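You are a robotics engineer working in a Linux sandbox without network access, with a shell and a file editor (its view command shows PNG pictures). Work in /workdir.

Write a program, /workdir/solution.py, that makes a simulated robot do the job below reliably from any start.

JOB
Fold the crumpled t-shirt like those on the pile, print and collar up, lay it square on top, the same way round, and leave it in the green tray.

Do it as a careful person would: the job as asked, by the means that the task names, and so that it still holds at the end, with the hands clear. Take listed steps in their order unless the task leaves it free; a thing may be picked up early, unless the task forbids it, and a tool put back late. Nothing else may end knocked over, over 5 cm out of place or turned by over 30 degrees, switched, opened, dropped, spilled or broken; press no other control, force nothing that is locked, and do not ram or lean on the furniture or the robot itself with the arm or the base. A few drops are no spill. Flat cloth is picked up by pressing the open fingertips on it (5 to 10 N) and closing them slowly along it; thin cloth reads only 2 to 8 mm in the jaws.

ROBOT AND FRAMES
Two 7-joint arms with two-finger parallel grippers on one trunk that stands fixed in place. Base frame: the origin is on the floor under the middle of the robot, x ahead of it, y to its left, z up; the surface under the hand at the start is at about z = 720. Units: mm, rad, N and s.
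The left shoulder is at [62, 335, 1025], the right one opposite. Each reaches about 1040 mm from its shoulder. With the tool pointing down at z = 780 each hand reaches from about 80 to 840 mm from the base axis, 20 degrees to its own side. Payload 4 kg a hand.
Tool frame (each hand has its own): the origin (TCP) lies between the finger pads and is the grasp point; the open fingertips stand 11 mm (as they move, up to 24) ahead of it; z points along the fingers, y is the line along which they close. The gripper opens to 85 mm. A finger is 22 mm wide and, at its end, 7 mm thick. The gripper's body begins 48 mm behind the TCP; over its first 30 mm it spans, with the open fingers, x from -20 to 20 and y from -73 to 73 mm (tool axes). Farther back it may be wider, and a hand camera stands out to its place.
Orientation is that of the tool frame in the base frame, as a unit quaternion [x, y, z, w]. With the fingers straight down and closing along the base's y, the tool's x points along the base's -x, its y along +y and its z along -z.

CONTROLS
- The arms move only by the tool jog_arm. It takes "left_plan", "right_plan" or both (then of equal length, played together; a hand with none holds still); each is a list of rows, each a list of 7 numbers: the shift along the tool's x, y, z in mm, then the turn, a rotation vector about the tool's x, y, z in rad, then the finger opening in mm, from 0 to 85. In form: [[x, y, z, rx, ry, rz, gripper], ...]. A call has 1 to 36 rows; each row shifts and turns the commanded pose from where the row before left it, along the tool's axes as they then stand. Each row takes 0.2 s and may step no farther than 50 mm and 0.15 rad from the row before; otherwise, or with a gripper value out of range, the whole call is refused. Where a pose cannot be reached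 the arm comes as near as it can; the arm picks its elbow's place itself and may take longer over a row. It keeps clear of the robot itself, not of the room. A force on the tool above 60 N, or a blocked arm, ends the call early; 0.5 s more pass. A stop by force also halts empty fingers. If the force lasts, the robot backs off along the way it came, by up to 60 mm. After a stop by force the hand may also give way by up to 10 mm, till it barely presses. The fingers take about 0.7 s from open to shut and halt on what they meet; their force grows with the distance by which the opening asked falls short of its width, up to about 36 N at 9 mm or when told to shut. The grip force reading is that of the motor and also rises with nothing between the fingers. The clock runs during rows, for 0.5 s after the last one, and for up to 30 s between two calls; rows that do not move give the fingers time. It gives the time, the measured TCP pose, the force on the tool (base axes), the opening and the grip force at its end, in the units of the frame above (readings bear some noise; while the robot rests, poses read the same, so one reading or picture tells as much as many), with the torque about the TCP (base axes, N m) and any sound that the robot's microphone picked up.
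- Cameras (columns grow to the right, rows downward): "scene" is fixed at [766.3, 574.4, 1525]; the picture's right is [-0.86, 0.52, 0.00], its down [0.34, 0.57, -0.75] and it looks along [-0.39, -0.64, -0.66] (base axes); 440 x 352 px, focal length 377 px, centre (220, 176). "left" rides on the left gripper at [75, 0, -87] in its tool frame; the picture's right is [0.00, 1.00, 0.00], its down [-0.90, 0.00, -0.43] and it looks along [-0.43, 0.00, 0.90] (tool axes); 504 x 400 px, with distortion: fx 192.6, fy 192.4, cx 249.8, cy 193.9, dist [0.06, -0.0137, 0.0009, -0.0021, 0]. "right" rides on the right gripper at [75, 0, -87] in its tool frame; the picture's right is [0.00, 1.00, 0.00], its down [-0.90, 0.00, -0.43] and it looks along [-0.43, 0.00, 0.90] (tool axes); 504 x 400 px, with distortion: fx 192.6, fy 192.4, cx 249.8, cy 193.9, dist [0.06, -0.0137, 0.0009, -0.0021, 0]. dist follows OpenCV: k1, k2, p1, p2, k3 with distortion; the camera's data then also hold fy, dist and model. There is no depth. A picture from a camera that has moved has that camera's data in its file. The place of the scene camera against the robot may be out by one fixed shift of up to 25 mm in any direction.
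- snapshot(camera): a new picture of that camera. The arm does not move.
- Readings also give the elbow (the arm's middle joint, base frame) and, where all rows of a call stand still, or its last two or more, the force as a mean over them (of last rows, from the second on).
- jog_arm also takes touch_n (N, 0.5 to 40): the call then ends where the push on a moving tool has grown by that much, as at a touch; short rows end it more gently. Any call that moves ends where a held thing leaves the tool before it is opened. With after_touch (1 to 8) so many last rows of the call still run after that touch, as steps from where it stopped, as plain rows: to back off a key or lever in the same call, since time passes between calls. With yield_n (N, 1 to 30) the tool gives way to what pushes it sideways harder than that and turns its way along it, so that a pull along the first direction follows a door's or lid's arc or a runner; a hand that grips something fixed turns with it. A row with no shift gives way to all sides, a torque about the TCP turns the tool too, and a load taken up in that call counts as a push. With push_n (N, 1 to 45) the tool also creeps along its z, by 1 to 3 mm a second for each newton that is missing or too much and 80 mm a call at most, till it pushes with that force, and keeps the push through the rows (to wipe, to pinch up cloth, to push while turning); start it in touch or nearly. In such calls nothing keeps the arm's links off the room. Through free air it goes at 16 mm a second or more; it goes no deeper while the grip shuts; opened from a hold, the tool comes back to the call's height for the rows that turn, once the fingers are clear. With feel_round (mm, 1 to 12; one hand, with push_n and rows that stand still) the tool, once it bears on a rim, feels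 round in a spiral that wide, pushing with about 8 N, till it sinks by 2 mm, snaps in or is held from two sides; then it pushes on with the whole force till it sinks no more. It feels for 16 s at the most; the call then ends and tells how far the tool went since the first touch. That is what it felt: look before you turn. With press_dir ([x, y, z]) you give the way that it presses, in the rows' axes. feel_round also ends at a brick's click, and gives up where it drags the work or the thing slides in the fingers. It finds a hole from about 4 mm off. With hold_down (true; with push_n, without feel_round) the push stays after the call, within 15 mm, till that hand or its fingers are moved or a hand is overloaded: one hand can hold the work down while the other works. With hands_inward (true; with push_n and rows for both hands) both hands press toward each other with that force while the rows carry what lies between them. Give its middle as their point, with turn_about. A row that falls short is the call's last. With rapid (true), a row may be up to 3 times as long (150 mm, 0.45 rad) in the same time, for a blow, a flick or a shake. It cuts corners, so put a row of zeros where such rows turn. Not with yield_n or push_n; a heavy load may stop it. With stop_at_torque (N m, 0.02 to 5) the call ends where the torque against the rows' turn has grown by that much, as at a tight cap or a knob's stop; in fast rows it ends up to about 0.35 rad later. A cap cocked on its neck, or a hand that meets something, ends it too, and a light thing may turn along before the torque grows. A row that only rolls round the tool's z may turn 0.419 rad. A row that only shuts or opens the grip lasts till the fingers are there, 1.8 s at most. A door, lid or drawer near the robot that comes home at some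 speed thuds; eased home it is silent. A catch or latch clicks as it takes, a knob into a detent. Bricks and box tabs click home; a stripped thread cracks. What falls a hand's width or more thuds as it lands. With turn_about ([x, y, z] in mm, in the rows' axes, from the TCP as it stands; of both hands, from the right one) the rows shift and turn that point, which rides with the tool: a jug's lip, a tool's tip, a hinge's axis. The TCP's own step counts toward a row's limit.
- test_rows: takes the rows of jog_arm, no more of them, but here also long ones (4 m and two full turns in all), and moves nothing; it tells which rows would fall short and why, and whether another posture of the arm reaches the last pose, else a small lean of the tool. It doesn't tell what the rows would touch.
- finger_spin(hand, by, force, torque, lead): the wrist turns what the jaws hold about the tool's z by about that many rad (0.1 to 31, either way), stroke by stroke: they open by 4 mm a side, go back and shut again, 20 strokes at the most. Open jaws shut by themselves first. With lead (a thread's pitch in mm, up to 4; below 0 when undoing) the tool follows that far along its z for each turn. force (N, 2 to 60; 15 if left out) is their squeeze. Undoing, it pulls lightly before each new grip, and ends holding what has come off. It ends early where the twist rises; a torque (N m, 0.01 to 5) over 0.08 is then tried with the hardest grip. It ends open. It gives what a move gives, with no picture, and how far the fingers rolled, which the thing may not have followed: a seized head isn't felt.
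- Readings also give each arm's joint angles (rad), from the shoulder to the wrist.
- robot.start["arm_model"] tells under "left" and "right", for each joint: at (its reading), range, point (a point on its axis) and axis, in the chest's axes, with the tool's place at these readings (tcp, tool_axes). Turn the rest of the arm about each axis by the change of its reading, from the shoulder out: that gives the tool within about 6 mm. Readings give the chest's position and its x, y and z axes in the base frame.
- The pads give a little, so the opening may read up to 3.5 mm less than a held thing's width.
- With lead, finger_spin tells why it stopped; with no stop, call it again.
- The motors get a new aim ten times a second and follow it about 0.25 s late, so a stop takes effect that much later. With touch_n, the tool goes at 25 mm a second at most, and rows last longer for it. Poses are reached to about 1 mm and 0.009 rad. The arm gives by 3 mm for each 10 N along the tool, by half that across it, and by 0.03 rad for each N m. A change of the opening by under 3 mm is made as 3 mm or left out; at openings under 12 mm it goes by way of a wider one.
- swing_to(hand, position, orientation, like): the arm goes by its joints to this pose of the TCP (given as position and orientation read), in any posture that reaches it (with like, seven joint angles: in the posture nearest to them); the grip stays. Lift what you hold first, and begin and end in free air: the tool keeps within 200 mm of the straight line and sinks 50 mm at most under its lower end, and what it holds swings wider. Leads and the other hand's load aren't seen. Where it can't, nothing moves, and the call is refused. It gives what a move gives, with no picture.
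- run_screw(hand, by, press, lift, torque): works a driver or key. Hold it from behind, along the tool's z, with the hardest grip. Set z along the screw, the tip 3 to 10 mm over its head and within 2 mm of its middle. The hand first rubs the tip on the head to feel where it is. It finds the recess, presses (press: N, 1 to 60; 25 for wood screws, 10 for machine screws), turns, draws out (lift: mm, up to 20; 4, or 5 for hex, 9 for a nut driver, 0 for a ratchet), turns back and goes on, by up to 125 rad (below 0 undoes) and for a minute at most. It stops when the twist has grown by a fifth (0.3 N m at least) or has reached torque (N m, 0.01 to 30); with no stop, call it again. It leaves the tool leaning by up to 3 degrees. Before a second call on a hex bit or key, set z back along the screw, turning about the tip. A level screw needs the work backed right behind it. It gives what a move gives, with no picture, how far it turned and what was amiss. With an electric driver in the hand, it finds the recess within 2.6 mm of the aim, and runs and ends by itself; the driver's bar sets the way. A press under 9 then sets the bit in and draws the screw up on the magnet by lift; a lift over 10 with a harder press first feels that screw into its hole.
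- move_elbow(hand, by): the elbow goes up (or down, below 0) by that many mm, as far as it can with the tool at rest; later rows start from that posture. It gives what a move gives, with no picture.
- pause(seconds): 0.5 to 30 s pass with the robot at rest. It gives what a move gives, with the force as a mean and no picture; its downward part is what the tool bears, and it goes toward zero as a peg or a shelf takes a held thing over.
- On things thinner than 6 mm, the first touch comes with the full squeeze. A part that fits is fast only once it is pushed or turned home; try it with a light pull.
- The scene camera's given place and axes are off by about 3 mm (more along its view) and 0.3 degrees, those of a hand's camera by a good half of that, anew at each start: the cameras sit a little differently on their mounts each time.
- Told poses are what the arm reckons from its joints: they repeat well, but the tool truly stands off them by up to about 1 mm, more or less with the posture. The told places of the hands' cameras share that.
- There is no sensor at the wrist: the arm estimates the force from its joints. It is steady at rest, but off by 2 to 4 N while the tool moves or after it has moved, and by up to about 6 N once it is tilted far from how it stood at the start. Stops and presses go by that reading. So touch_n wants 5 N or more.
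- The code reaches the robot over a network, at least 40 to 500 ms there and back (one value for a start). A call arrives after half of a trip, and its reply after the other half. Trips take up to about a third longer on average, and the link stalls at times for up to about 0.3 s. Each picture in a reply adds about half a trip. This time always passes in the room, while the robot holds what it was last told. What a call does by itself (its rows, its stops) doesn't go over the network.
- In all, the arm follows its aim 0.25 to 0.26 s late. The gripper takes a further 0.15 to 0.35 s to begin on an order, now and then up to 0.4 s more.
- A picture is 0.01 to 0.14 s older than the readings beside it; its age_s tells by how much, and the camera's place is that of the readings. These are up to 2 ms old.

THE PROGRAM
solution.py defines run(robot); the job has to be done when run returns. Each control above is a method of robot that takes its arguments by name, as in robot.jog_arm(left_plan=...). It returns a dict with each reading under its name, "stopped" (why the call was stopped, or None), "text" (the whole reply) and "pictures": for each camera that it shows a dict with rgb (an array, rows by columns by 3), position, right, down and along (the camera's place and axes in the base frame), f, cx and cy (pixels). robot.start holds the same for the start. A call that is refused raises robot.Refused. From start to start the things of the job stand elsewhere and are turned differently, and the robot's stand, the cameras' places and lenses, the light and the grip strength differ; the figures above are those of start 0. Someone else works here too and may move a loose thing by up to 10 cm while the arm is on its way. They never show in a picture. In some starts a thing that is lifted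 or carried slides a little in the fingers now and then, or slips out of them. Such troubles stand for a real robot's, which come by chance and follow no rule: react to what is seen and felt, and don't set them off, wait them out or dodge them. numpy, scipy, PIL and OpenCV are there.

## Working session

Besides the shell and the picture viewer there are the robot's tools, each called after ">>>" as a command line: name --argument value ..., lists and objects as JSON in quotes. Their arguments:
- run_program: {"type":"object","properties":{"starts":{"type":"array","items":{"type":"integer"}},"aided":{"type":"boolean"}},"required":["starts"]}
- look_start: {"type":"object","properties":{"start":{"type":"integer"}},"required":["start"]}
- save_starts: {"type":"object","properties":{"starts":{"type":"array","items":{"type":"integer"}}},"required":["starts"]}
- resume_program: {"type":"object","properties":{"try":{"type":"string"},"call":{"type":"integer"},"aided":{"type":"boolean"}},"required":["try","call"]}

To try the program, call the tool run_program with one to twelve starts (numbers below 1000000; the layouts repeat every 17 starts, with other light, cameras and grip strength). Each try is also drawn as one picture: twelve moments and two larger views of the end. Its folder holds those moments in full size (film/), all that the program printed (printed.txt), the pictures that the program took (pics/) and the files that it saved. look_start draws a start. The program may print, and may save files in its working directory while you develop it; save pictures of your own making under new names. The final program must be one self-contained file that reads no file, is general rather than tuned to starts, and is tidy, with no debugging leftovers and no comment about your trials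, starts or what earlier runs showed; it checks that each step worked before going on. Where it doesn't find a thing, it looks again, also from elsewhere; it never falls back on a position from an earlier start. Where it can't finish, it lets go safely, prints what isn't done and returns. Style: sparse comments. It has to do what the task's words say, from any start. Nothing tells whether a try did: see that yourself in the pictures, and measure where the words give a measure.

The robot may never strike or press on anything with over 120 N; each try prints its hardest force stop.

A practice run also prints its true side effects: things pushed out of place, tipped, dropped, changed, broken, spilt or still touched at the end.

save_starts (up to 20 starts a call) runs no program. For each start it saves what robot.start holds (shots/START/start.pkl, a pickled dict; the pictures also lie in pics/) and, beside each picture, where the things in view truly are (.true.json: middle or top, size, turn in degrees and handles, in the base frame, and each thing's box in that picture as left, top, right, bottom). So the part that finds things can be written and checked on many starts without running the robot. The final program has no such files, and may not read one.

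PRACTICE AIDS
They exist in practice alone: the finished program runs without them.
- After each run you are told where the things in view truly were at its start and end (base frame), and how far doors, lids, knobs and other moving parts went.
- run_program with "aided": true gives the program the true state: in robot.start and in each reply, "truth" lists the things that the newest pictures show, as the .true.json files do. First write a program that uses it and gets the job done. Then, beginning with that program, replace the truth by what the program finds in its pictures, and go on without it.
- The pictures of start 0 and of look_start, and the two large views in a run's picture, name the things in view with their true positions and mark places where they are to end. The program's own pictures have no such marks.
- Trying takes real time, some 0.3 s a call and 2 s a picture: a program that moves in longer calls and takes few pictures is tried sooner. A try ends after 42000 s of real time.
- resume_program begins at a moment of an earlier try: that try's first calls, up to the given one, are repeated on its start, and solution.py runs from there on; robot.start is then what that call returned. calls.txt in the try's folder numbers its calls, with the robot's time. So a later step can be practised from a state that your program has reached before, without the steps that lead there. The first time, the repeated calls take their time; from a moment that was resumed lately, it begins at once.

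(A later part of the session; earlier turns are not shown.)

```bash
cd /workdir && ls && wc -l src/*.py && ls runs | tail -20 && nproc && free -g
```

```text
build.py
old
pics
runs
shots
solution.py
src
start0
w
  269 src/a_base.py
  256 src/b_sight.py
  162 src/c_shirt.py
  225 src/d_plan.py
   34 src/debug.py
  441 src/e_job.py
 1387 total
010_start73
010_start74
010_start76
010_start78
010_start79
010_start80
010_start81
010_start83
011_start100
011_start101
011_start86
011_start87
011_start88
011_start89
011_start90
011_start92
011_start94
011_start97
011_start98
011_start99
2
               total        used        free      shared  buff/cache   available
Mem:               3           0           3           0           0           3
Swap:              0           0           0
```

```bash
cd /workdir && cat src/a_base.py src/b_sight.py
```

```text
"""Spread a crumpled t-shirt on the table, fold it like those on the pile and lay it on top."""
import contextlib
import itertools
import math

import cv2
import numpy as np
from scipy import ndimage
from scipy.spatial.transform import Rotation

HANDS = ('left', 'right')
SIDE = {'left': 1, 'right': -1}
SHOULDER = {'left': np.array([62.0, 335, 1025]), 'right': np.array([62.0, -335, 1025])}
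UPPER_ARM, FOREARM = 420.6, 314.5
TIP = 24.0          # shut fingertips ahead of the TCP
HAND = 334.0        # shut fingertips ahead of the wrist
TABLE = 720.0
TWIST = 2.72        # how far the last joint may be turned


class Trouble(Exception):
    """A step did not work."""


class NoWay(Trouble):
    """The hands cannot make a move; nothing has been touched."""


def unit(v):
    return np.divide(v, max(math.hypot(*v), 1e-9))


def heading(angle):
    return np.array([np.cos(angle), np.sin(angle)])


def angle_of(v):
    return float(np.arctan2(v[1], v[0]))


def left_of(v):
    return np.array([-v[1], v[0]])


def frame_of(way):
    """Rows: this way and the way to its left."""
    return np.array([way, left_of(way)])


def wrap(angle):
    return (angle + np.pi) % (2 * np.pi) - np.pi


def dist(a, b):
    return math.dist(np.ravel(a), np.ravel(b))


# ---------------------------------------------------------------- arms
# A pose is [x, y, z of the fingertips, yaw, lean x, lean y, opening]. The yaw is the heading of the
# camera's side of the hand; the lean is the way the fingers point off the vertical, in rad.

def pose(xy, z, yaw, lean=(0, 0), gap=0):
    return np.array([xy[0], xy[1], z, yaw, lean[0], lean[1], gap], float)


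def altered(p, shift=(0, 0), up=0, turn=0, lean=(0, 0), gap=None):
    q = p + [shift[0], shift[1], up, turn, lean[0], lean[1], 0]
    if gap is not None:
        q[6] = gap
    return q


def axes(p):
    c, s = np.cos(p[3]), np.sin(p[3])
    return cv2.Rodrigues(np.array([p[5], -p[4], 0.0]))[0] @ [[c, s, 0], [s, -c, 0], [0, 0, -1]]


def pointing(p):
    tilt = np.hypot(p[4], p[5])
    return np.append(p[4:6] * np.sinc(tilt / np.pi), -np.cos(tilt))


def skeleton(hand, p):
    """Shoulder, raised elbow, wrist and fingertips."""
    shoulder, wrist = SHOULDER[hand], p[:3] - HAND * pointing(p)
    span = min(dist(wrist, shoulder), UPPER_ARM + FOREARM - 1)
    way = unit(wrist - shoulder)
    along = (UPPER_ARM ** 2 - FOREARM ** 2 + span ** 2) / (2 * span)
    rise = np.sqrt(max(UPPER_ARM ** 2 - along ** 2, 0))
    return np.array([shoulder, shoulder + along * way + rise * unit([0, 0, 1] - way[2] * way), wrist, p[:3]])


def camera_of(p):
    return p[:3] + axes(p) @ (80, 0, -111)


def reachable(hand, p):
    shoulder, elbow, wrist, tip = skeleton(hand, p)
    bend = np.arccos(np.clip(unit(wrist - elbow) @ unit(tip - wrist), -1, 1))
    return 275 < dist(wrist, shoulder) < 708 and bend < 1.92 and camera_of(p)[2] > TABLE + 70


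def hand_for(xy):
    return 'left' if xy[1] > 0 else 'right'


def outward(hand, xy):
    return unit(np.asarray(xy)[:2] - SHOULDER[hand][:2])


def facing(xy):
    """The way both arms together face to work at a place."""
    return unit(np.add(xy, [300, 0]))


def leaned(hand, p, level=False):
    """The pose with the least added lean that the arm reaches. A `level` lean keeps both fingertips as low."""
    way = outward(hand, p)
    if dist(skeleton(hand, p)[2], SHOULDER[hand]) < 300:
        way = -way
    if level:
        way = np.sign(way @ heading(p[3])) * heading(p[3])
    for tilt in np.arange(0, 0.75 if level else 1.25, 0.03):
        q = altered(p, lean=tilt * way)
        if reachable(hand, q):
            return q
    raise Trouble(f'the {hand} hand does not reach {np.round(p[:3])}')


def twist(hand, xy, yaw):
    """How far the last joint is from the middle of its range."""
    return abs(yaw - angle_of(outward(hand, xy)))


def balls(hand, p):
    """Centres and radii of balls that cover an arm with its gripper and camera."""
    shoulder, elbow, wrist, tip = skeleton(hand, p)
    knuckle = 22 + p[6] / 7
    on_hand = np.array([(0, y, -z, 39) for y in (knuckle, -knuckle) for z in (75, 115)] + [(0, 0, -z, 50) for z in (165, 205, 250, 290)]
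                       + [(84, y, -111, 27) for y in (-25, 0, 25)] + [(0, y * p[6] / 2, -15, 18) for y in (1, -1)])
    links = np.vstack([np.linspace(shoulder, elbow, 9), np.linspace(elbow, wrist, 9)])
    return np.vstack([links, tip + on_hand[:, :3] @ axes(p).T]), np.append(np.repeat([56, 50], 9), on_hand[:, 3])


def arm_gap(poses):
    """Room between the two arms."""
    (left, left_radii), (right, right_radii) = (balls(hand, poses[hand]) for hand in HANDS)
    return float((np.linalg.norm(left[:, None] - right, axis=2) - left_radii[:, None] - right_radii).min())


def settled(poses, firm=None):
    """Both hands' poses, leaned as far as reach and the room between the arms demand. A firm hand does not give way."""
    line, side = unit(poses['left'][:2] - poses['right'][:2]), left_of(facing((poses['left'][:2] + poses['right'][:2]) / 2))
    for apart in (unit(line + 0.8 * side), line, side):
        with contextlib.suppress(Trouble):
            for tilt in np.arange(0, 0.7, 0.03):
                tried = {hand: leaned(hand, altered(poses[hand], lean=-SIDE[hand] * (hand != firm) * tilt * apart)) for hand in HANDS}
                if arm_gap(tried) > 3:
                    return tried
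    if firm:
        return settled(poses)
    raise Trouble('the arms would meet or not reach')


def between(a, b, step, turn):
    """Evenly spaced poses from a to b."""
    rows = 1
    for hand in b:
        swing = dist(a[hand][3:6], b[hand][3:6])
        rows = max(rows, int(np.ceil((dist(a[hand][:3], b[hand][:3]) + TIP * swing) / step)), int(np.ceil(swing / turn)))
    return [{hand: a[hand] + (b[hand] - a[hand]) * k / rows for hand in b} for k in range(1, rows + 1)]


def route(start, legs, firm):
    """Rows through the legs. A leg is a pace in mm a row and the poses of the hands that move."""
    rows = []
    for pace, goal in legs:
        goal = {**start, **goal}
        rows += [settled(row, firm) for row in between(start, goal, pace, 0.34)]
        start = goal
    return rows


class Arms:
    def __init__(self, robot):
        self.robot, self.state, self.at = robot, robot.start, {}
        for hand in HANDS:
            roll = self.state[hand + '_joint angles'][6]
            self.at[hand] = self.measured(hand, -SIDE[hand] * roll, min(85, self.width(hand)))

    def width(self, hand):
        return self.state[hand + '_width']

    def squeeze(self, hand):
        return self.state[hand + '_grip_force']

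    def wait(self):
        self.state = self.robot.pause(seconds=0.5)

    def force(self, hand):
        return np.array(self.state[hand + '_contact_force'])

    def measured(self, hand, near_yaw, gap):
        frame = Rotation.from_quat(self.state[hand + '_orientation']).as_matrix()
        z = frame[:, 2]
        lean = unit(z[:2]) * np.arccos(np.clip(-z[2], -1, 1))
        x = Rotation.from_rotvec([-lean[1], lean[0], 0]).apply(frame[:, 0])
        tip = self.state[hand + '_position'] + TIP * z
        return pose(tip, tip[2], near_yaw + wrap(angle_of(x) - near_yaw), lean, gap)

    def raise_elbows(self):
        """Bring the arms back to the elbow-up posture that the plans assume, with the hands at rest."""
        for hand in HANDS:
            joints = self.state[hand + '_joint angles']
            elbow = skeleton(hand, self.at[hand])[1]
            with contextlib.suppress(self.robot.Refused):
                if max(abs(joints[0]), abs(joints[2])) > 2.1:
                    azimuth = angle_of(outward(hand, self.at[hand]))
                    like = [-SIDE[hand] * azimuth, 0.5, 0, joints[3], 0, 1.2, -SIDE[hand] * (self.at[hand][3] - azimuth)]
                    self.state = self.robot.swing_to(hand=hand, position=list(map(float, self.state[hand + '_position'])),
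                                                     orientation=list(map(float, self.state[hand + '_orientation'])),
                                                     like=list(map(float, like)))
                    log('SWING', hand); log_move(self, [self.at], {})  #D
                sag = float(elbow[2] - self.state[hand + '_elbow'][2])
                if dist(elbow, self.state[hand + '_elbow']) > 90 and sag > 5:
                    self.state = self.robot.move_elbow(hand=hand, by=sag)
                    log('ELBOW', hand, sag); log_move(self, [self.at], {})  #D

    def go(self, *legs, firm=None):
        self.play(route(self.at, legs, firm), rapid=True)

    def play(self, rows, pressing=False, tolerant=False, **options):
        step, turn = (140, 0.43) if options.get('rapid') else (46, 0.14)
        track = []
        for row in rows:
            track += between(track[-1] if track else self.at, row, step, turn)
        for first in range(0, len(track), 36):
            self._jog(track[first:first + 36], pressing, tolerant or 'touch_n' in options, options)

    def _jog(self, track, pressing, tolerant, options):
        plans = {}
        for hand in track[0]:
            poses = [self.at[hand]] + [row[hand] for row in track]
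            frames = [axes(p) for p in poses]
            tcps = [p[:3] - TIP * f[:, 2] for p, f in zip(poses, frames)]
            plans[hand + '_plan'] = [
                [*(frames[i].T @ (tcps[i + 1] - tcps[i])).tolist(),
                 *Rotation.from_matrix(frames[i].T @ frames[i + 1]).as_rotvec().tolist(),
                 float(np.clip(poses[i + 1][6], 0, 85))] for i in range(len(track))]
        try:
            self.state = self.robot.jog_arm(**plans, **options)
        except self.robot.Refused as refusal:
            raise Trouble(f'a move was refused: {refusal}')
        log_move(self, track, options)  #D
        short = False
        for hand, goal in track[-1].items():
            nearest = min([self.at[hand]] + [row[hand] for row in track],
                          key=lambda p: dist(axes(p), Rotation.from_quat(self.state[hand + '_orientation']).as_matrix()))
            now = self.measured(hand, nearest[3], goal[6])
            miss = dist(now[:3], goal[:3]) + 100 * dist(now[3:6], goal[3:6])
            short |= miss > 25
            self.at[hand] = now if self.state['stopped'] or miss > (25 if pressing else 7) else goal
        if not tolerant and (short or self.state['stopped']):
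            raise Trouble(f"a move ended early: {self.state['stopped'] or 'out of reach'}")

    def picture(self, camera):
        reply = self.robot.snapshot(camera=camera)
        log_snap(camera, reply)  #D
        return reply['pictures'][camera]
# ---------------------------------------------------------------- sight
# Pictures are turned into maps of level planes: rows along x, columns along y.

CELL = 2.0
ORIGIN = np.array([100.0, -1150.0])
GRID = np.stack(np.meshgrid(np.arange(520), np.arange(1150), indexing='ij'), -1) * CELL + ORIGIN
FAR, RIGHT = 900.0, -570.0      # nothing is moved nearer to the walls than this
RIM = {'basket': TABLE + 45, 'tray': TABLE + 60}
FINGER_OUTLINE = [(0, 400), (0, 322), (45, 282), (90, 280), (112, 264), (148, 222), (168, 215), (184, 218),
                  (190, 250), (164, 306), (170, 338), (198, 316), (250, 316), (250, 400)]


def sample(chart, points):
    index = np.round((np.asarray(points) - ORIGIN) / CELL).astype(int)
    return chart[np.clip(index[..., 0], 0, chart.shape[0] - 1), np.clip(index[..., 1], 0, chart.shape[1] - 1)]


def painted(polygon):
    chart = np.zeros(GRID.shape[:2], np.uint8)
    cv2.fillPoly(chart, [np.round((polygon - ORIGIN) / CELL * 16).astype(np.int32)[:, ::-1]], 1, shift=4)
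    return chart > 0


def depth_in(mask):
    """Distance to the edge of a mask, positive inside."""
    inside, outside = (cv2.distanceTransform(m.astype(np.uint8), cv2.DIST_L2, 5) for m in (mask, ~mask))
    return CELL * np.clip(np.where(mask, inside - 0.5, 0.5 - outside), -1e3, 1e3)


def opened(mask, mm):
    size = int(mm / CELL) | 1
    return cv2.morphologyEx(mask.astype(np.uint8), cv2.MORPH_OPEN, cv2.getStructuringElement(cv2.MORPH_ELLIPSE, (size, size))) > 0


def closed(mask, mm):
    return ~opened(~mask, mm)


def blurred(chart, mm):
    return cv2.GaussianBlur(chart, (0, 0), mm / CELL)


def area(mask):
    return float(mask.sum()) * CELL ** 2


def middle_of(mask):
    return GRID[mask].mean(0)


def outline(mask):
    """Edge of the largest patch, counter-clockwise; None without one."""
    contours, _ = cv2.findContours(mask.astype(np.uint8), cv2.RETR_EXTERNAL, cv2.CHAIN_APPROX_NONE)
    if not contours:
        return None
    points = max(contours, key=cv2.contourArea)[:, 0, ::-1] * CELL + ORIGIN
    return points if cv2.contourArea(points.astype(np.float32), True) > 0 else points[::-1]


def patch(mask):
    edge = outline(mask)
    return mask if edge is None else painted(edge)


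def hull(mask):
    edge = outline(mask)
    return mask if edge is None else painted(cv2.convexHull(edge.astype(np.float32))[:, 0])


class View:
    """One picture of a hand's camera, taken with open fingers, sorted into kinds of surface."""

    def __init__(self, picture):
        self.camera, self.level, self.grid = picture, None, None
        rgb = cv2.GaussianBlur(np.asarray(picture['rgb'], np.float32), (0, 0), 0.7)
        logs = np.log(rgb + 4)
        red, yellow = logs[..., 0] - logs[..., 1], logs[..., 1] - logs[..., 2]
        seen = np.ones(red.shape, np.uint8)
        fingers = np.array(FINGER_OUTLINE)
        cv2.fillPoly(seen, [fingers, fingers * [-1, 1] + [498, 0]], 0)
        seen[310:, -8:] = 0
        wood = (seen > 0) & (red > 0.12) & (red < 0.65) & (yellow > 0.2) & (np.abs(yellow - red - 0.15) < 0.3)
        if wood.mean() > 0.05:
            red += np.clip(0.4 - np.median(red[wood]), -0.02, 0.14)
            yellow += np.clip(0.5 - np.median(yellow[wood]), -0.02, 0.16)
        lit = rgb.max(2) > 22
        cloth = np.minimum.reduce([yellow - 0.17 - 1.8 * red, yellow - 0.57, 2 * red + 0.1])
        self.layers = {
            'seen': seen - 0.5,
            'cloth': np.where(lit, cloth, -0.3),
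            'tray': np.where(lit, np.minimum(-0.15 - red, yellow - 0.2), -0.3),
            'basket': np.where(lit, np.minimum(0.05 - yellow, -0.03 - red), -0.3),
            'wood': np.where(lit, np.minimum(red - 0.1, yellow - np.maximum(0.2, 1.15 * red - 0.15)), -0.3),
            'yellow': yellow,
            'light': logs[..., 1]}

    def pixels(self, points, z):
        c = self.camera
        frame = np.array([c['right'], c['down'], c['along']], np.float32)
        rays = (points - c['position'][:2]).astype(np.float32) @ frame[:, :2].T + np.float32(z - c['position'][2]) * frame[:, 2]
        x, y = (rays[..., i] / np.maximum(rays[..., 2], 1) for i in (0, 1))
        k1, k2, p1, p2, fx, fy, cx, cy = np.float32([*c['dist'][:4], c['f'], c['fy'], c['cx'], c['cy']])
        r = np.minimum(x * x + y * y, 3.5)
        bulge = 1 + k1 * r + k2 * r * r
        return ((x * bulge + 2 * p1 * x * y + p2 * (r + 2 * x * x)) * fx + cx,
                np.where(r < 3.2, (y * bulge + p1 * (r + 2 * y * y) + 2 * p2 * x * y) * fy + cy, np.float32(-9)))

    def read(self, layer, pixels):
        return cv2.remap(self.layers[layer].astype(np.float32), *pixels, cv2.INTER_LINEAR, borderValue=-1)

    def chart(self, layer, z):
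        if z != self.level:
            self.level, self.grid = z, self.pixels(GRID, z)
        return self.read(layer, self.grid)

    def mask(self, layer, z):
        return (self.chart(layer, z) > 0) & (self.chart('seen', z) > 0.4)


def agreed(views, layer, z):
    """Where all views that see a place show this surface there."""
    some = np.any([view.mask(layer, z) for view in views], 0)
    return some & np.all([view.mask(layer, z) | ~view.mask('seen', z) for view in views], 0)


def cloth_in(views, z, within):
    """The largest piece of cloth within a region, with its dark folds filled in."""
    return patch(opened(closed(agreed(views, 'cloth', z) & within, 22), 8))


def container(views, kind):
    """Footprint of the basket or the tray; None if it is not in view."""
    top, foot = (hull(opened(np.any([view.mask(kind, z) for view in views], 0), 5)) for z in (RIM[kind], TABLE))
    return top & foot if area(top & foot) > 9000 else None


def table_top(views, things):
    """The table, from its near edge and from where its colour or brightness breaks off on the left."""
    x, y = GRID[:, 0, 0], GRID[0, :, 1]
    known = np.any([view.mask('seen', TABLE) for view in views], 0)
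    top = np.any([view.mask(layer, TABLE) for view in views for layer in ('wood', 'cloth', 'tray', 'basket')], 0)
    gaps, nearest = ndimage.distance_transform_edt(~known, return_indices=True)
    top = patch(opened(closed(top[tuple(nearest)], 24) & (gaps * CELL < 70), 60))
    near = np.median(x[top.argmax(0)][np.abs(y) < 450])
    rows = (x > max(near + 30, 340)) & (x < 800)
    light = np.percentile(views[0].chart('light', TABLE)[rows], 70, axis=0)
    ends = (top[rows].mean(0) < 0.3) | (np.roll(light, 6) - light > 0.25)
    taken = y[things.any(0)]
    left, right = y[ends & (y > taken.max() + 110)].min(initial=y[-1]), min(RIGHT, taken.min())
    return (GRID[..., 0] > near) & (GRID[..., 0] < FAR) & (GRID[..., 1] < left) & (GRID[..., 1] > right)


class Box:
    """The smallest rectangle round a mask; `way` runs along its longer side."""

    def __init__(self, mask):
        centre, size, degrees = cv2.minAreaRect(outline(mask).astype(np.float32))
        self.centre, self.size = np.array(centre), np.sort(size)[::-1] + CELL
        self.way = heading(np.radians(degrees + 90 * (size[1] > size[0])))

    def offset(self, centre, way):
        """How far it is from this place and way round, in mm."""
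        return max(dist(self.centre, centre), 100 * abs(self.way @ left_of(way)))


def print_marks(views, mask, z):
    """How much bluer than the cloth each place within the mask is."""
    inner = depth_in(mask) > 12
    total, count = np.zeros(mask.shape), np.zeros(mask.shape)
    for view in views:
        yellow, seen = view.chart('yellow', z), view.mask('seen', z) & inner
        if seen.any():
            total += seen * (np.median(yellow[seen]) - yellow)
            count += seen
    return total / np.maximum(count, 1)


def print_bar(marks):
    """Middle of the solid bar under the collar; None if it does not show."""
    solid = blurred(marks, 4)
    if solid.max() < 0.5:
        return None
    labels, _ = ndimage.label(solid > 0.6 * solid.max())
    return middle_of(labels == labels.flat[solid.argmax()])


def spots_round(centre, way, length, width):
    """A rectangular grid of places."""
    return centre + np.stack(np.mgrid[-length / 2:length / 2:CELL, -width / 2:width / 2:CELL], -1) @ frame_of(way)


def relief(views, spots):
    """Heights of the cloth over a grid of places: where its grain looks alike in two views."""
    def grain(view, z):
        light = view.read('light', view.pixels(spots, z))
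        light = blurred(light, 1.2) - blurred(light, 6)
        return light / np.sqrt(blurred(light ** 2, 4.5) + 1e-6)

    heights = TABLE + np.arange(20, 120, 2)
    return heights[np.argmax([blurred(grain(views[0], z) * grain(views[1], z), 9) for z in heights], 0)]


class Bundle:
    """A folded shirt, print up: centre, way to the collar, length and width."""

    def __init__(self, views, mask, z, way=None):
        self.mask, self.z, self.edge = mask, z, outline(mask)
        marks = print_marks(views, mask, z)
        self.bar = print_bar(marks)
        if self.bar is None:
            raise Trouble('no print shows on the folded shirt')
        if way is None:
            offsets = GRID[mask] - self.bar
            lettering = np.clip(marks[mask] - 0.12, 0, 0.3) * (np.linalg.norm(offsets, axis=1) > 22)
            way = -lettering @ offsets
            self.hint = way  #D
        self.way = heading(min(angle_of(way) + np.radians(np.arange(-40, 40.1, 0.5)), key=self.unevenness))
        low, high = self.extent(self.way)
        self.size, self.centre = high - low, (low + high) / 2 @ frame_of(self.way)
        self.length, self.width = self.size

    def local(self, points):
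        return (points - self.centre) @ frame_of(self.way).T

    def extent(self, way):
        return np.percentile(self.edge @ frame_of(way).T, (4, 96), axis=0)

    def unevenness(self, angle):
        """How far the edge runs from the two sides and the folded end of its rectangle."""
        way = heading(angle)
        along, across = self.edge @ way, self.edge @ left_of(way)
        (back, right), (_, left) = self.extent(way)
        return np.minimum(np.abs([along - back, across - right, across - left]).min(0), 15).mean()

    def overhang(self, edge):
        """How far an edge reaches beyond the rectangle of this one."""
        return float((np.abs(self.local(edge)) - self.size / 2).max())

    def grips(self):
        """Grips at the two corners of the folded end."""
        along, across = self.local(self.edge).T
        corners = np.array([-1, 1]) * (self.width / 2 - 20)
        back = np.mean([along[np.abs(across - corner) < 10].min() for corner in corners])
        return [Grip(self.centre + (back, corner) @ frame_of(self.way), self.way, 30, swivel=0) for corner in corners]


def pile_in(views, tray):
    """The uppermost shirt in the tray, with whatever hangs from it."""
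    def cloth_at(z):
        mask = cloth_in(views, z, depth_in(tray) > -30)
        if area(mask) < 12000:
            raise Trouble('no pile shows in the tray')
        return mask

    z = np.percentile(relief(views, spots_round(middle_of(cloth_at(RIM['tray'])), (1, 0), 100, 100)), 70)
    return Bundle(views, cloth_at(z - 4), z)
```

```bash
cd /workdir && cat src/c_shirt.py src/d_plan.py
```

```text
# ---------------------------------------------------------------- the shirt's shape
# Shirt coordinates: from its middle toward the collar, and to the left of that.

HEM, ARMPIT, CUFF, SLEEVE = (-194, 143), (29, 145), (29, 178), (86, 224)
SHOULDER_TIP, NECK, BAR = (162, 119), (196, 48), (108, 0)
HALF_OUTLINE = np.array([HEM, ARMPIT, CUFF, SLEEVE, (138, 160), SHOULDER_TIP, NECK, (185, 0)], float)
LEVELS = np.linspace(-170, 150, 9)
HOME = np.array([600.0, 0.0])
HOLDS = {'hem': (HEM, (0.8, -0.6)), 'shoulders': (SHOULDER_TIP, (-0.92, -0.4)), 'sleeves': (SLEEVE, (0, -1))}


def beads(ring, spacing):
    """Evenly spaced points on a counter-clockwise ring, and the inward way at each."""
    loop = np.vstack([ring, ring[:1]])
    run = np.append(0, np.cumsum(np.linalg.norm(np.diff(loop, axis=0), axis=1)))
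    marks = np.arange(0, run[-1], spacing)

    def at(shift):
        return np.stack([np.interp(marks + shift, run, column, period=run[-1]) for column in loop.T], 1)

    tangent = at(10) - at(-10)
    tangent /= np.maximum(np.linalg.norm(tangent, axis=1, keepdims=True), 1e-6)
    return (at(-3) + at(0) + at(3)) / 3, tangent[:, ::-1] * [-1, 1]


class Pattern:
    """The outline of the flat shirt."""

    def __init__(self):
        mask = painted(np.vstack([HALF_OUTLINE * [1, -1], HALF_OUTLINE[-2::-1]]) + HOME)
        self.depth = blurred(depth_in(mask), 3)
        self.slope = np.stack(np.gradient(self.depth, CELL), -1)
        self.rim = beads(outline(mask), 5)[0] - HOME

    def likeness(self, points, inward):
        """For edge points in shirt coordinates: how well each lies on the outline, and how deep inside it."""
        depth = sample(self.depth, points + HOME)
        agrees = (sample(self.slope, points + HOME) * inward).sum(-1) > 0.6
        return agrees * np.clip(1.15 - np.abs(depth) / 20, 0, 1), depth

    def score(self, points, inward):
        match, depth = self.likeness(points, inward)
        return match.mean(-1) - 0.5 * (depth < -22).mean(-1)

    def refined(self, edge, inward, centre, angle):
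        for _ in range(12):
            frame = frame_of(heading(angle))
            points = (edge - centre) @ frame.T
            match, depth = self.likeness(points, inward @ frame.T)
            slope = sample(self.slope, points + HOME)
            rates = np.column_stack([slope, (slope * points[:, ::-1] * [-1, 1]).sum(1) / 150])
            step = np.linalg.solve(rates.T * match @ rates + np.eye(3), rates.T @ (match * depth))
            centre, angle = centre + step[:2] @ frame, angle + step[2] / 150
        frame = frame_of(heading(angle))
        return self.score((edge - centre) @ frame.T, inward @ frame.T), centre, angle


PATTERN = Pattern()


class Shirt:
    """The cloth on the table, and the place of the pattern that explains most of its edge."""

    def __init__(self, views, mask):
        self.update(views, mask)
        self.bar = print_bar(print_marks(views, mask, TABLE + 4))
        fits = [PATTERN.refined(self.edge, self.inward, *guess) for guess in self.guesses()]
        self.score, self.centre, angle = max(((score + self.bar_bonus(centre, angle), centre, angle)
                                              for score, centre, angle in fits), key=lambda fit: fit[0])
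        self.way = heading(angle)

    def update(self, views, mask):
        self.views, self.mask, self.depth = views, mask, depth_in(mask)
        self.edge, self.inward = beads(outline(mask), 5)

    def guesses(self):
        """The likeliest centres and angles."""
        middle, shifts, found = middle_of(self.mask), np.mgrid[-168:169:14, -168:169:14].reshape(2, -1).T, []
        for angle in np.radians(np.arange(0, 360, 6)):
            frame = frame_of(heading(angle))
            centres = middle - shifts @ frame
            scores = PATTERN.score((self.edge[::4] - middle) @ frame.T + shifts[:, None], self.inward[::4] @ frame.T)
            scores += self.bar_bonus(centres, angle)
            found.append((scores.max(), centres[scores.argmax()], angle))
        return [guess[1:] for guess in sorted(found, key=lambda guess: -guess[0])[:14]]

    def bar_bonus(self, centre, angle):
        if self.bar is None:
            return 0
        return 0.12 * (np.linalg.norm(centre + BAR[0] * heading(angle) - self.bar, axis=-1) < 24)

    def place(self, point):
        return self.centre + np.asarray(point) @ frame_of(self.way)

    def local(self, points):
        return (points - self.centre) @ frame_of(self.way).T

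    def exposure(self, hold):
        """Mean distance of the pattern's edge from the cloth's edge, round the worse of the two places to hold."""
        rim = PATTERN.rim
        return max(np.abs(sample(self.depth, self.place(rim[np.linalg.norm(rim - point, axis=1) < 45]))).mean()
                   for point in np.multiply(HOLDS[hold][0], [[1, 1], [1, -1]]))

    def flaw(self):
        """Greatest distance between the edges of the pattern and the cloth; sleeves may be curled."""
        rim = PATTERN.rim
        body = rim[(rim[:, 0] < ARMPIT[0] - 10) | (np.abs(rim[:, 1]) < 130)]
        return -float(min(sample(self.depth, self.place(body)).min(),
                          sample(PATTERN.depth, self.local(self.edge) + HOME).min()))

    def wrinkles(self):
        """Depth of the darkest shading on the body."""
        spots = np.stack(np.mgrid[-170:165:2, -120:121:2], -1)
        light = np.mean([view.read('light', view.pixels(self.place(spots), TABLE + 4)) for view in self.views], 0)
        shade = blurred(light, 16) - blurred(light, 4)
        return np.percentile(shade[(spots[..., 0] < 10) | (np.abs(spots[..., 1]) < 85)], 99)

    def flat_on_its_face(self, leeway):
        across = self.local(self.edge)[:, 1]
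        return (self.bar is None and self.flaw() < 20 * leeway and self.wrinkles() < 0.055 * leeway ** 2
                and min(across.max(), -across.min()) > ARMPIT[1] + 15)

    def sides(self):
        """Distances of the left and of the right edge from the middle line, at the LEVELS."""
        along, across = self.local(self.edge).T
        return np.array([[(side * across)[np.abs(along - level) < 12].max(initial=0) for level in LEVELS] for side in (1, -1)])

    def span(self):
        """Places of the hem and of the collar on the middle line."""
        return np.percentile(self.local(self.edge)[:, 0], (0, 100))

    def centre_between_sides(self):
        slope, offset = np.polyfit(LEVELS, np.subtract(*self.sides()) / 2, 1)
        self.centre, self.way = self.place((0, offset)), unit((1, slope)) @ frame_of(self.way)

    def grip_at(self, point, inward, bite, **options):
        """A grip on the cloth's edge nearest to a point of the pattern."""
        inward = unit(inward) @ frame_of(self.way)
        target = self.place(point) - 8 * inward
        return Grip(self.edge[np.linalg.norm(self.edge - target, axis=1).argmin()], inward, bite, **options)

    def grips(self, hold):
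        point, inward = HOLDS[hold]
        return [self.grip_at(np.multiply(point, [1, side]), np.multiply(inward, [1, side]), 22) for side in (1, -1)]

    def ends(self):
        """Grips at the two places of the edge that lie farthest apart."""
        spans = np.linalg.norm(self.edge[:, None] - self.edge, axis=2)
        return [tip_grip(self.mask, self.edge[i]) for i in np.unravel_index(spans.argmax(), spans.shape)]


def tip_grip(mask, tip, **options):
    points = GRID[mask]
    return Grip(tip, unit(points[np.linalg.norm(points - tip, axis=1) < 40].mean(0) - tip), 22, **options)


def loose_tips(mask, **options):
    """Grips on the parts that stick out farthest from a heap, best first."""
    edge, _ = beads(outline(mask), 5)
    reach = np.linalg.norm(edge - middle_of(mask), axis=1) - 0.7 * sample(depth_in(opened(mask, 100)), edge)
    peaks = np.flatnonzero(reach == ndimage.maximum_filter1d(reach, 15, mode='wrap'))
    return [tip_grip(mask, edge[i], **options) for i in sorted(peaks, key=lambda i: -reach[i])]
# ---------------------------------------------------------------- planning
# A station is (pace, the held points as x, y, z, how far they have turned since the pinch).

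FAST, CARRY = 110, 80
PARK = {hand: pose((470, 400 * SIDE[hand]), 1040, 0, gap=85) for hand in HANDS}
STAGE = np.array([(a * x, b * y) for x, y in ((235, 0), (225, 70), (205, 140), (140, 185), (74, 222), (0, 222), (90, 70))
                  for a in (1, -1) for b in (1, -1)], float)


class Grip:
    """A pinch `bite` mm inside an edge: one finger pins the cloth, the other sweeps the edge up to it."""

    def __init__(self, edge, inward, bite, z=TABLE, swivel=1.6):
        self.point, self.inward, self.gap, self.z, self.swivel = edge + bite * inward, inward, bite + 20, z, swivel

    def opening(self, shut, wider=0):
        """The open pose from which the fingers close to this one."""
        closing, gap = axes(shut)[:, 1], self.gap + wider
        shift = -gap / 2 * (closing[:2] @ self.inward) * closing
        return altered(shut, shift[:2], shift[2], gap=gap)

    def poses(self, hand, walls):
        """Costs and poses of the ways to pinch here."""
        for off, half_turns in itertools.product((0, 0.35, -0.35, 0.7, -0.7, 1.1, -1.1, 1.5), range(-2, 2)):
            yaw = angle_of(self.inward) + off + np.pi * (half_turns + 0.5)
            if abs(off) > self.swivel or twist(hand, self.point, yaw) > TWIST:
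                continue
            shut = pose(self.point, self.z, yaw)
            try:
                shut[4:6] = leaned(hand, self.opening(leaned(hand, shut, True)), True)[4:6]
            except Trouble:
                continue
            knuckles = self.opening(shut)[:2] + np.outer(np.linspace(-1, 1, 7), left_of(heading(yaw))) * (self.gap / 2 + 20)
            if walls is None or sample(walls, knuckles).min() > 14:
                yield 0.7 * abs(off) + 2 * math.hypot(*shut[4:6]), shut


class Carry:
    """The best way to pinch at the grips and take them through the stations of one of the paths."""

    def __init__(self, at, grips, paths, walls):
        poses = {(hand, i): list(grip.poses(hand, walls)) for hand in HANDS for i, grip in enumerate(grips)}
        best = np.inf
        for hands, (path, extra) in itertools.product(itertools.permutations(HANDS, len(grips)), paths):
            try:
                cost, shut, legs = self.tried(at, hands, path, poses)
            except Trouble:
                continue
            if cost + extra < best:
                best, self.grips, self.shut, self.legs = cost + extra, dict(zip(hands, grips)), shut, legs
        if best == np.inf:
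            raise NoWay('the hands cannot make the move')
        self.cost = best
        log('carry', list(self.grips), best, *self.shut.values())  #D

    @staticmethod
    def tried(at, hands, path, poses):
        if len(hands) == 2:
            for _, points, _ in path:
                line = SIDE[hands[0]] * (points[0, :2] - points[1, :2])
                if unit(line) @ left_of(facing(points[:, :2].mean(0))) < -0.45:
                    raise Trouble('the arms would cross')
        total, shut, close = 0, dict(PARK), dist(path[0][1][0], path[0][1][-1]) < 200
        for i, hand in enumerate(hands):
            options = []
            for cost, p in poses[hand, i]:
                wound = max(twist(hand, points[i], p[3] + turn) for _, points, turn in path)
                toward = unit(path[0][1][1 - i, :2] - p[:2]) @ heading(p[3]) if len(hands) == 2 else 0
                lean = leaned(hand, pose(path[-1][1][i], path[-1][1][i, 2], 0))[4:6]
                under = max(0, -lean @ heading(p[3] + path[-1][2]))
                if wound < TWIST and under < 0.35:
                    options.append((cost + 0.08 * abs(p[3] - at[hand][3]) + (0.15 + 0.4 * close) * toward + under + max(wound - 2.3, 0), p))
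            if not options:
                raise Trouble('no pinch suits')
            cost, shut[hand] = min(options, key=lambda option: option[0])
            total += cost
        total += 0.5 * max(dist(p, shut[other]) for hand in hands for other, p in settled(shut, hand).items())
        legs = [(pace, {hand: pose(points[i], points[i, 2], shut[hand][3] + turn) for i, hand in enumerate(hands)})
                for pace, points, turn in path]
        leans = [max(math.hypot(*p[4:6]) for p in settled({**PARK, **goal}).values()) for _, goal in legs]
        return total + 0.5 * max(leans) + leans[-1] + 0.15 * abs(path[-1][2]), shut, legs


def lay_path(grips, end, travel, turn, hang, floor=TABLE, drag=55, slack=0, rise=35, pace=CARRY):
    """Lift what hangs from the grips, turn it, and draw it out along `travel` till they are round `end`."""
    points = np.array([grip.point for grip in grips])
    middle = points.mean(0)
    spread = points - middle
    taut = spread * (1 + slack / max(dist(points[0], points[-1]), 1))
    start, top = end - (hang + drag) * travel, floor + hang + rise
    slow = 0.45 * pace

    def station(pace, centre, z, share, offsets=taut):
        return pace, np.column_stack([centre + offsets @ frame_of(heading(share * turn)), np.full(len(grips), z)]), share * turn

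    path = [station(slow, middle, grips[0].z + 35, 0, spread), station(pace, middle, top, 0)]
    path += [station(pace, middle + k * (start - 20 * travel - middle), top, k) for k in (0.25, 0.5, 0.75, 1)]
    return path + [station(slow, start - 10 * travel, floor + hang + 10, 1),
                   station(slow, start + 0.3 * hang * travel, floor + 0.75 * hang, 1),
                   station(slow, end - 30 * travel, floor + 35, 1), station(slow, end, floor + 12, 1)]


def stack_paths(grips, bundle, centre, way, z):
    """Paths that lay the folded shirt on a pile with this centre, way to the collar and height."""
    behind = -bundle.local(grips[0].point)[0]
    end = centre - (behind + 13) * way      # the pinch gathers up the end, and the rest hangs out longer
    turns = wrap(angle_of(way) - angle_of(bundle.way)) + np.array([0, -2, 2]) * np.pi
    return [(lay_path(grips, end, -way, turn, bundle.length / 2 + behind, z + 7, drag=36, slack=4, rise=55, pace=50), 0)
            for turn in turns if abs(turn) < 3.7]


def fold_path(grips, goals, landing, arch=0.36):
    """Arcs that bring the grips over to their goals."""
    path = []
    for phase in np.linspace(0, np.pi, 9)[1:]:
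        share = (1 - np.cos(phase)) / 2
        rows = [(*(grip.point + share * (goal - grip.point)),
                 grip.z + share * (landing - grip.z) + np.sin(phase) * (arch * dist(goal, grip.point) + 4))
                for grip, goal in zip(grips, goals)]
        path.append((60, np.array(rows), 0))
    return path


def strain(centres, way):
    """How far the hands would have to stretch or cramp to fold a shirt that lies at these centres."""
    frame, cost = frame_of(way), 0
    near = -np.sign(frame[1, 0])
    for hand in HANDS:
        if SIDE[hand] * way[1] > 0:
            own = [(74, 205), (74, -205), (165, -110 * near), (-160, 70 * near)]
        else:
            own = [(-180, 125), (-180, -125), (140, 100 * near)]
        reach = np.linalg.norm(centres[:, None] + own @ frame - SHOULDER[hand][:2], axis=2)
        cost += 0.5 * np.clip(reach.max(1) - 670, 0, None) + 0.6 * np.clip(280 - reach.min(1), 0, None)
    return cost


def stages(table, tray):
    """Costs, centres and ways to the collar of the places where the hands could spread and fold the shirt."""
    centres, on_table, found = np.mgrid[400:701:12, -300:421:12].reshape(2, -1).T, depth_in(table), []
    for angle in np.radians(np.arange(40, 141, 10)):
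        way = np.sign(tray[1]) * heading(angle)
        cost = crowding(on_table, centres[:, None] + STAGE @ frame_of(way), 29) + strain(centres, way)
        cost += 70 * np.abs(angle - np.pi / 2 - np.arctan2(centres[:, 1], centres[:, 0]))
        cost += 0.03 * np.linalg.norm(centres - [510, 0], axis=1) + 0.25 * np.clip(np.abs(centres[:, 1]) - 100, 0, None)
        found.append(np.column_stack([cost, centres, np.tile(way, (len(cost), 1))]))
    found = np.vstack(found)
    found = found[found[:, 0].argsort()[:4000]]
    return found[:, 0], found[:, 1:3], found[:, 3:]


def crowding(room, outlines, margin):
    return 0.3 * np.clip(margin - sample(room, outlines).min(-1), 0, None) ** 2


def slides(mask, table):
    """The shifts that keep the basket or the tray on the table and within one hand's reach."""
    rim, middle, on_table = outline(mask)[::5], middle_of(mask), depth_in(table)
    shifts = [np.array([x, side * y], float) for x in (0, -70, 70, 140, 210) for side in (1, -1) for y in range(80, 561, 30)]
    return [np.zeros(2)] + [
        shift for shift in shifts if sample(on_table, rim + shift).min() > -15
        and any(dist(middle, shoulder[:2]) < 760 and 340 < dist(middle + shift, shoulder[:2]) < 660 for shoulder in SHOULDER.values())]


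def docks(table, bins, cloth, swing):
    """Costs, centres and turns of places for the tray within both hands' reach, beside the folded shirt.

    With the tray as it stands, the hands would have to turn the shirt by `swing`."""
    room = np.minimum.reduce([depth_in(table) + 10, -depth_in(bins['basket']) - 25, -depth_in(cloth) - 62])
    middle = Box(bins['tray']).centre
    rim, centres = beads(outline(bins['tray']), 25)[0] - middle, np.vstack([middle, np.mgrid[400:761:20, -420:421:20].reshape(2, -1).T])
    reach = np.max([np.linalg.norm(centres - shoulder[:2], axis=1) for shoulder in SHOULDER.values()], 0)
    base = 0.5 * np.clip(reach - 640, 0, None) + 0.02 * np.linalg.norm(centres - middle, axis=1) + 15 * (centres != middle).any(1)
    for turn in (0, 0.4, -0.4, 0.8, -0.8, 1.25, -1.25):
        swept = np.hstack([middle + k * (centres - middle)[:, None] + rim @ frame_of(heading(k * turn)) for k in np.linspace(0.15, 1, 8)])
        cost = base + crowding(room, swept, 0) + 25 * abs(turn) + 150 * max(abs(wrap(swing + turn)) - 1.7, 0)
        yield cost.min(), centres[cost.argmin()], turn


def arrange(table, bins, pile):
    """How far to slide the basket and then the tray aside, and the centre and way of the stage that this leaves."""
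    base, centres, ways = stages(table, pile.centre)
    outlines = centres[:, None] + STAGE[:, :1] * ways[:, None] + STAGE[:, 1:] * ways[:, None, ::-1] * [-1, 1]
    room, costs = {kind: -depth_in(mask) for kind, mask in bins.items()}, {}
    for kind, margin, effort in (('basket', 46, 15), ('tray', 54, 15)):
        costs[kind] = [(shift, crowding(room[kind], outlines - shift, margin) + effort * shift.any() + 0.03 * math.hypot(*shift))
                       for shift in slides(bins[kind], table)]
    rim, steps, options = outline(bins['basket'])[::8], np.linspace(0.25, 1, 4)[:, None, None], []
    for first, one in costs['basket']:
        if first.any() and sample(room['tray'], rim + steps * first).min() < 20:
            continue
        totals = [(base + one + other, second) for second, other in costs['tray']
                  if not second.any() or sample(room['tray'], rim + first - steps * second).min() >= 20]
        total, second = min(totals, key=lambda option: option[0].min())
        options.append((total.min(), {'basket': first, 'tray': second}, centres[total.argmin()], ways[total.argmin()]))
    best = (np.inf,)
    for cost, shifts, centre, way in sorted(options, key=lambda option: option[0])[:30]:
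        if cost < best[0]:
            moved = {kind: painted(outline(bins[kind]) + shift) for kind, shift in shifts.items()}
            bundle = painted(centre + np.array([(0, 90), (-195, 90), (-195, -90), (0, -90)]) @ frame_of(way))
            cost += min(dock[0] for dock in docks(table, moved, bundle, angle_of(pile.way) - angle_of(-way)))
            best = min(best, (cost, shifts, centre, way), key=lambda option: option[0])
    log('arrange', best[0], min(option[0] for option in options))  #D
    return best[1:]


def rim_hold(kind, box, centre, turn, heap):
    """The hand, and its poses on the rim as it slides a container to this centre and turns it."""
    off_cloth, options = -depth_in(heap), []
    shares = np.linspace(0, 1, 2 + int(abs(turn) / 0.14))
    for normal, half in zip((*frame_of(box.way), *-frame_of(box.way)), np.tile(box.size / 2, 2)):
        for along, hand in itertools.product((0, -35, 35, -70, 70), HANDS):
            arm = (half - 3) * normal + along * left_of(normal)
            spots = np.array([box.centre + k * (centre - box.centre) + arm @ frame_of(heading(k * turn)) for k in shares])
            if sample(off_cloth, spots[0]) < 24 or spots[:, 0].max() > FAR - 60:
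                continue
            for cost, p in Grip(spots[0], -normal, 0, RIM[kind] - 22, swivel=0).poses(hand, None):
                poses = [pose(spot, p[2], p[3] + k * turn, p[4:6] @ frame_of(heading(k * turn))) for k, spot in zip(shares, spots)]
                if all(reachable(hand, q) and twist(hand, q, q[3]) < TWIST for q in poses):
                    lever = abs(arm @ left_of(unit(centre - box.centre)))
                    away = np.linalg.norm(spots - (450, 300 * SIDE[hand]), axis=1).max()
                    options.append((cost + 0.1 * abs(p[3]) + 0.003 * lever + 0.002 * away, hand, poses))
    if not options:
        raise NoWay(f'the {kind} cannot be slid there')
    return min(options, key=lambda option: option[0])[1:]
```

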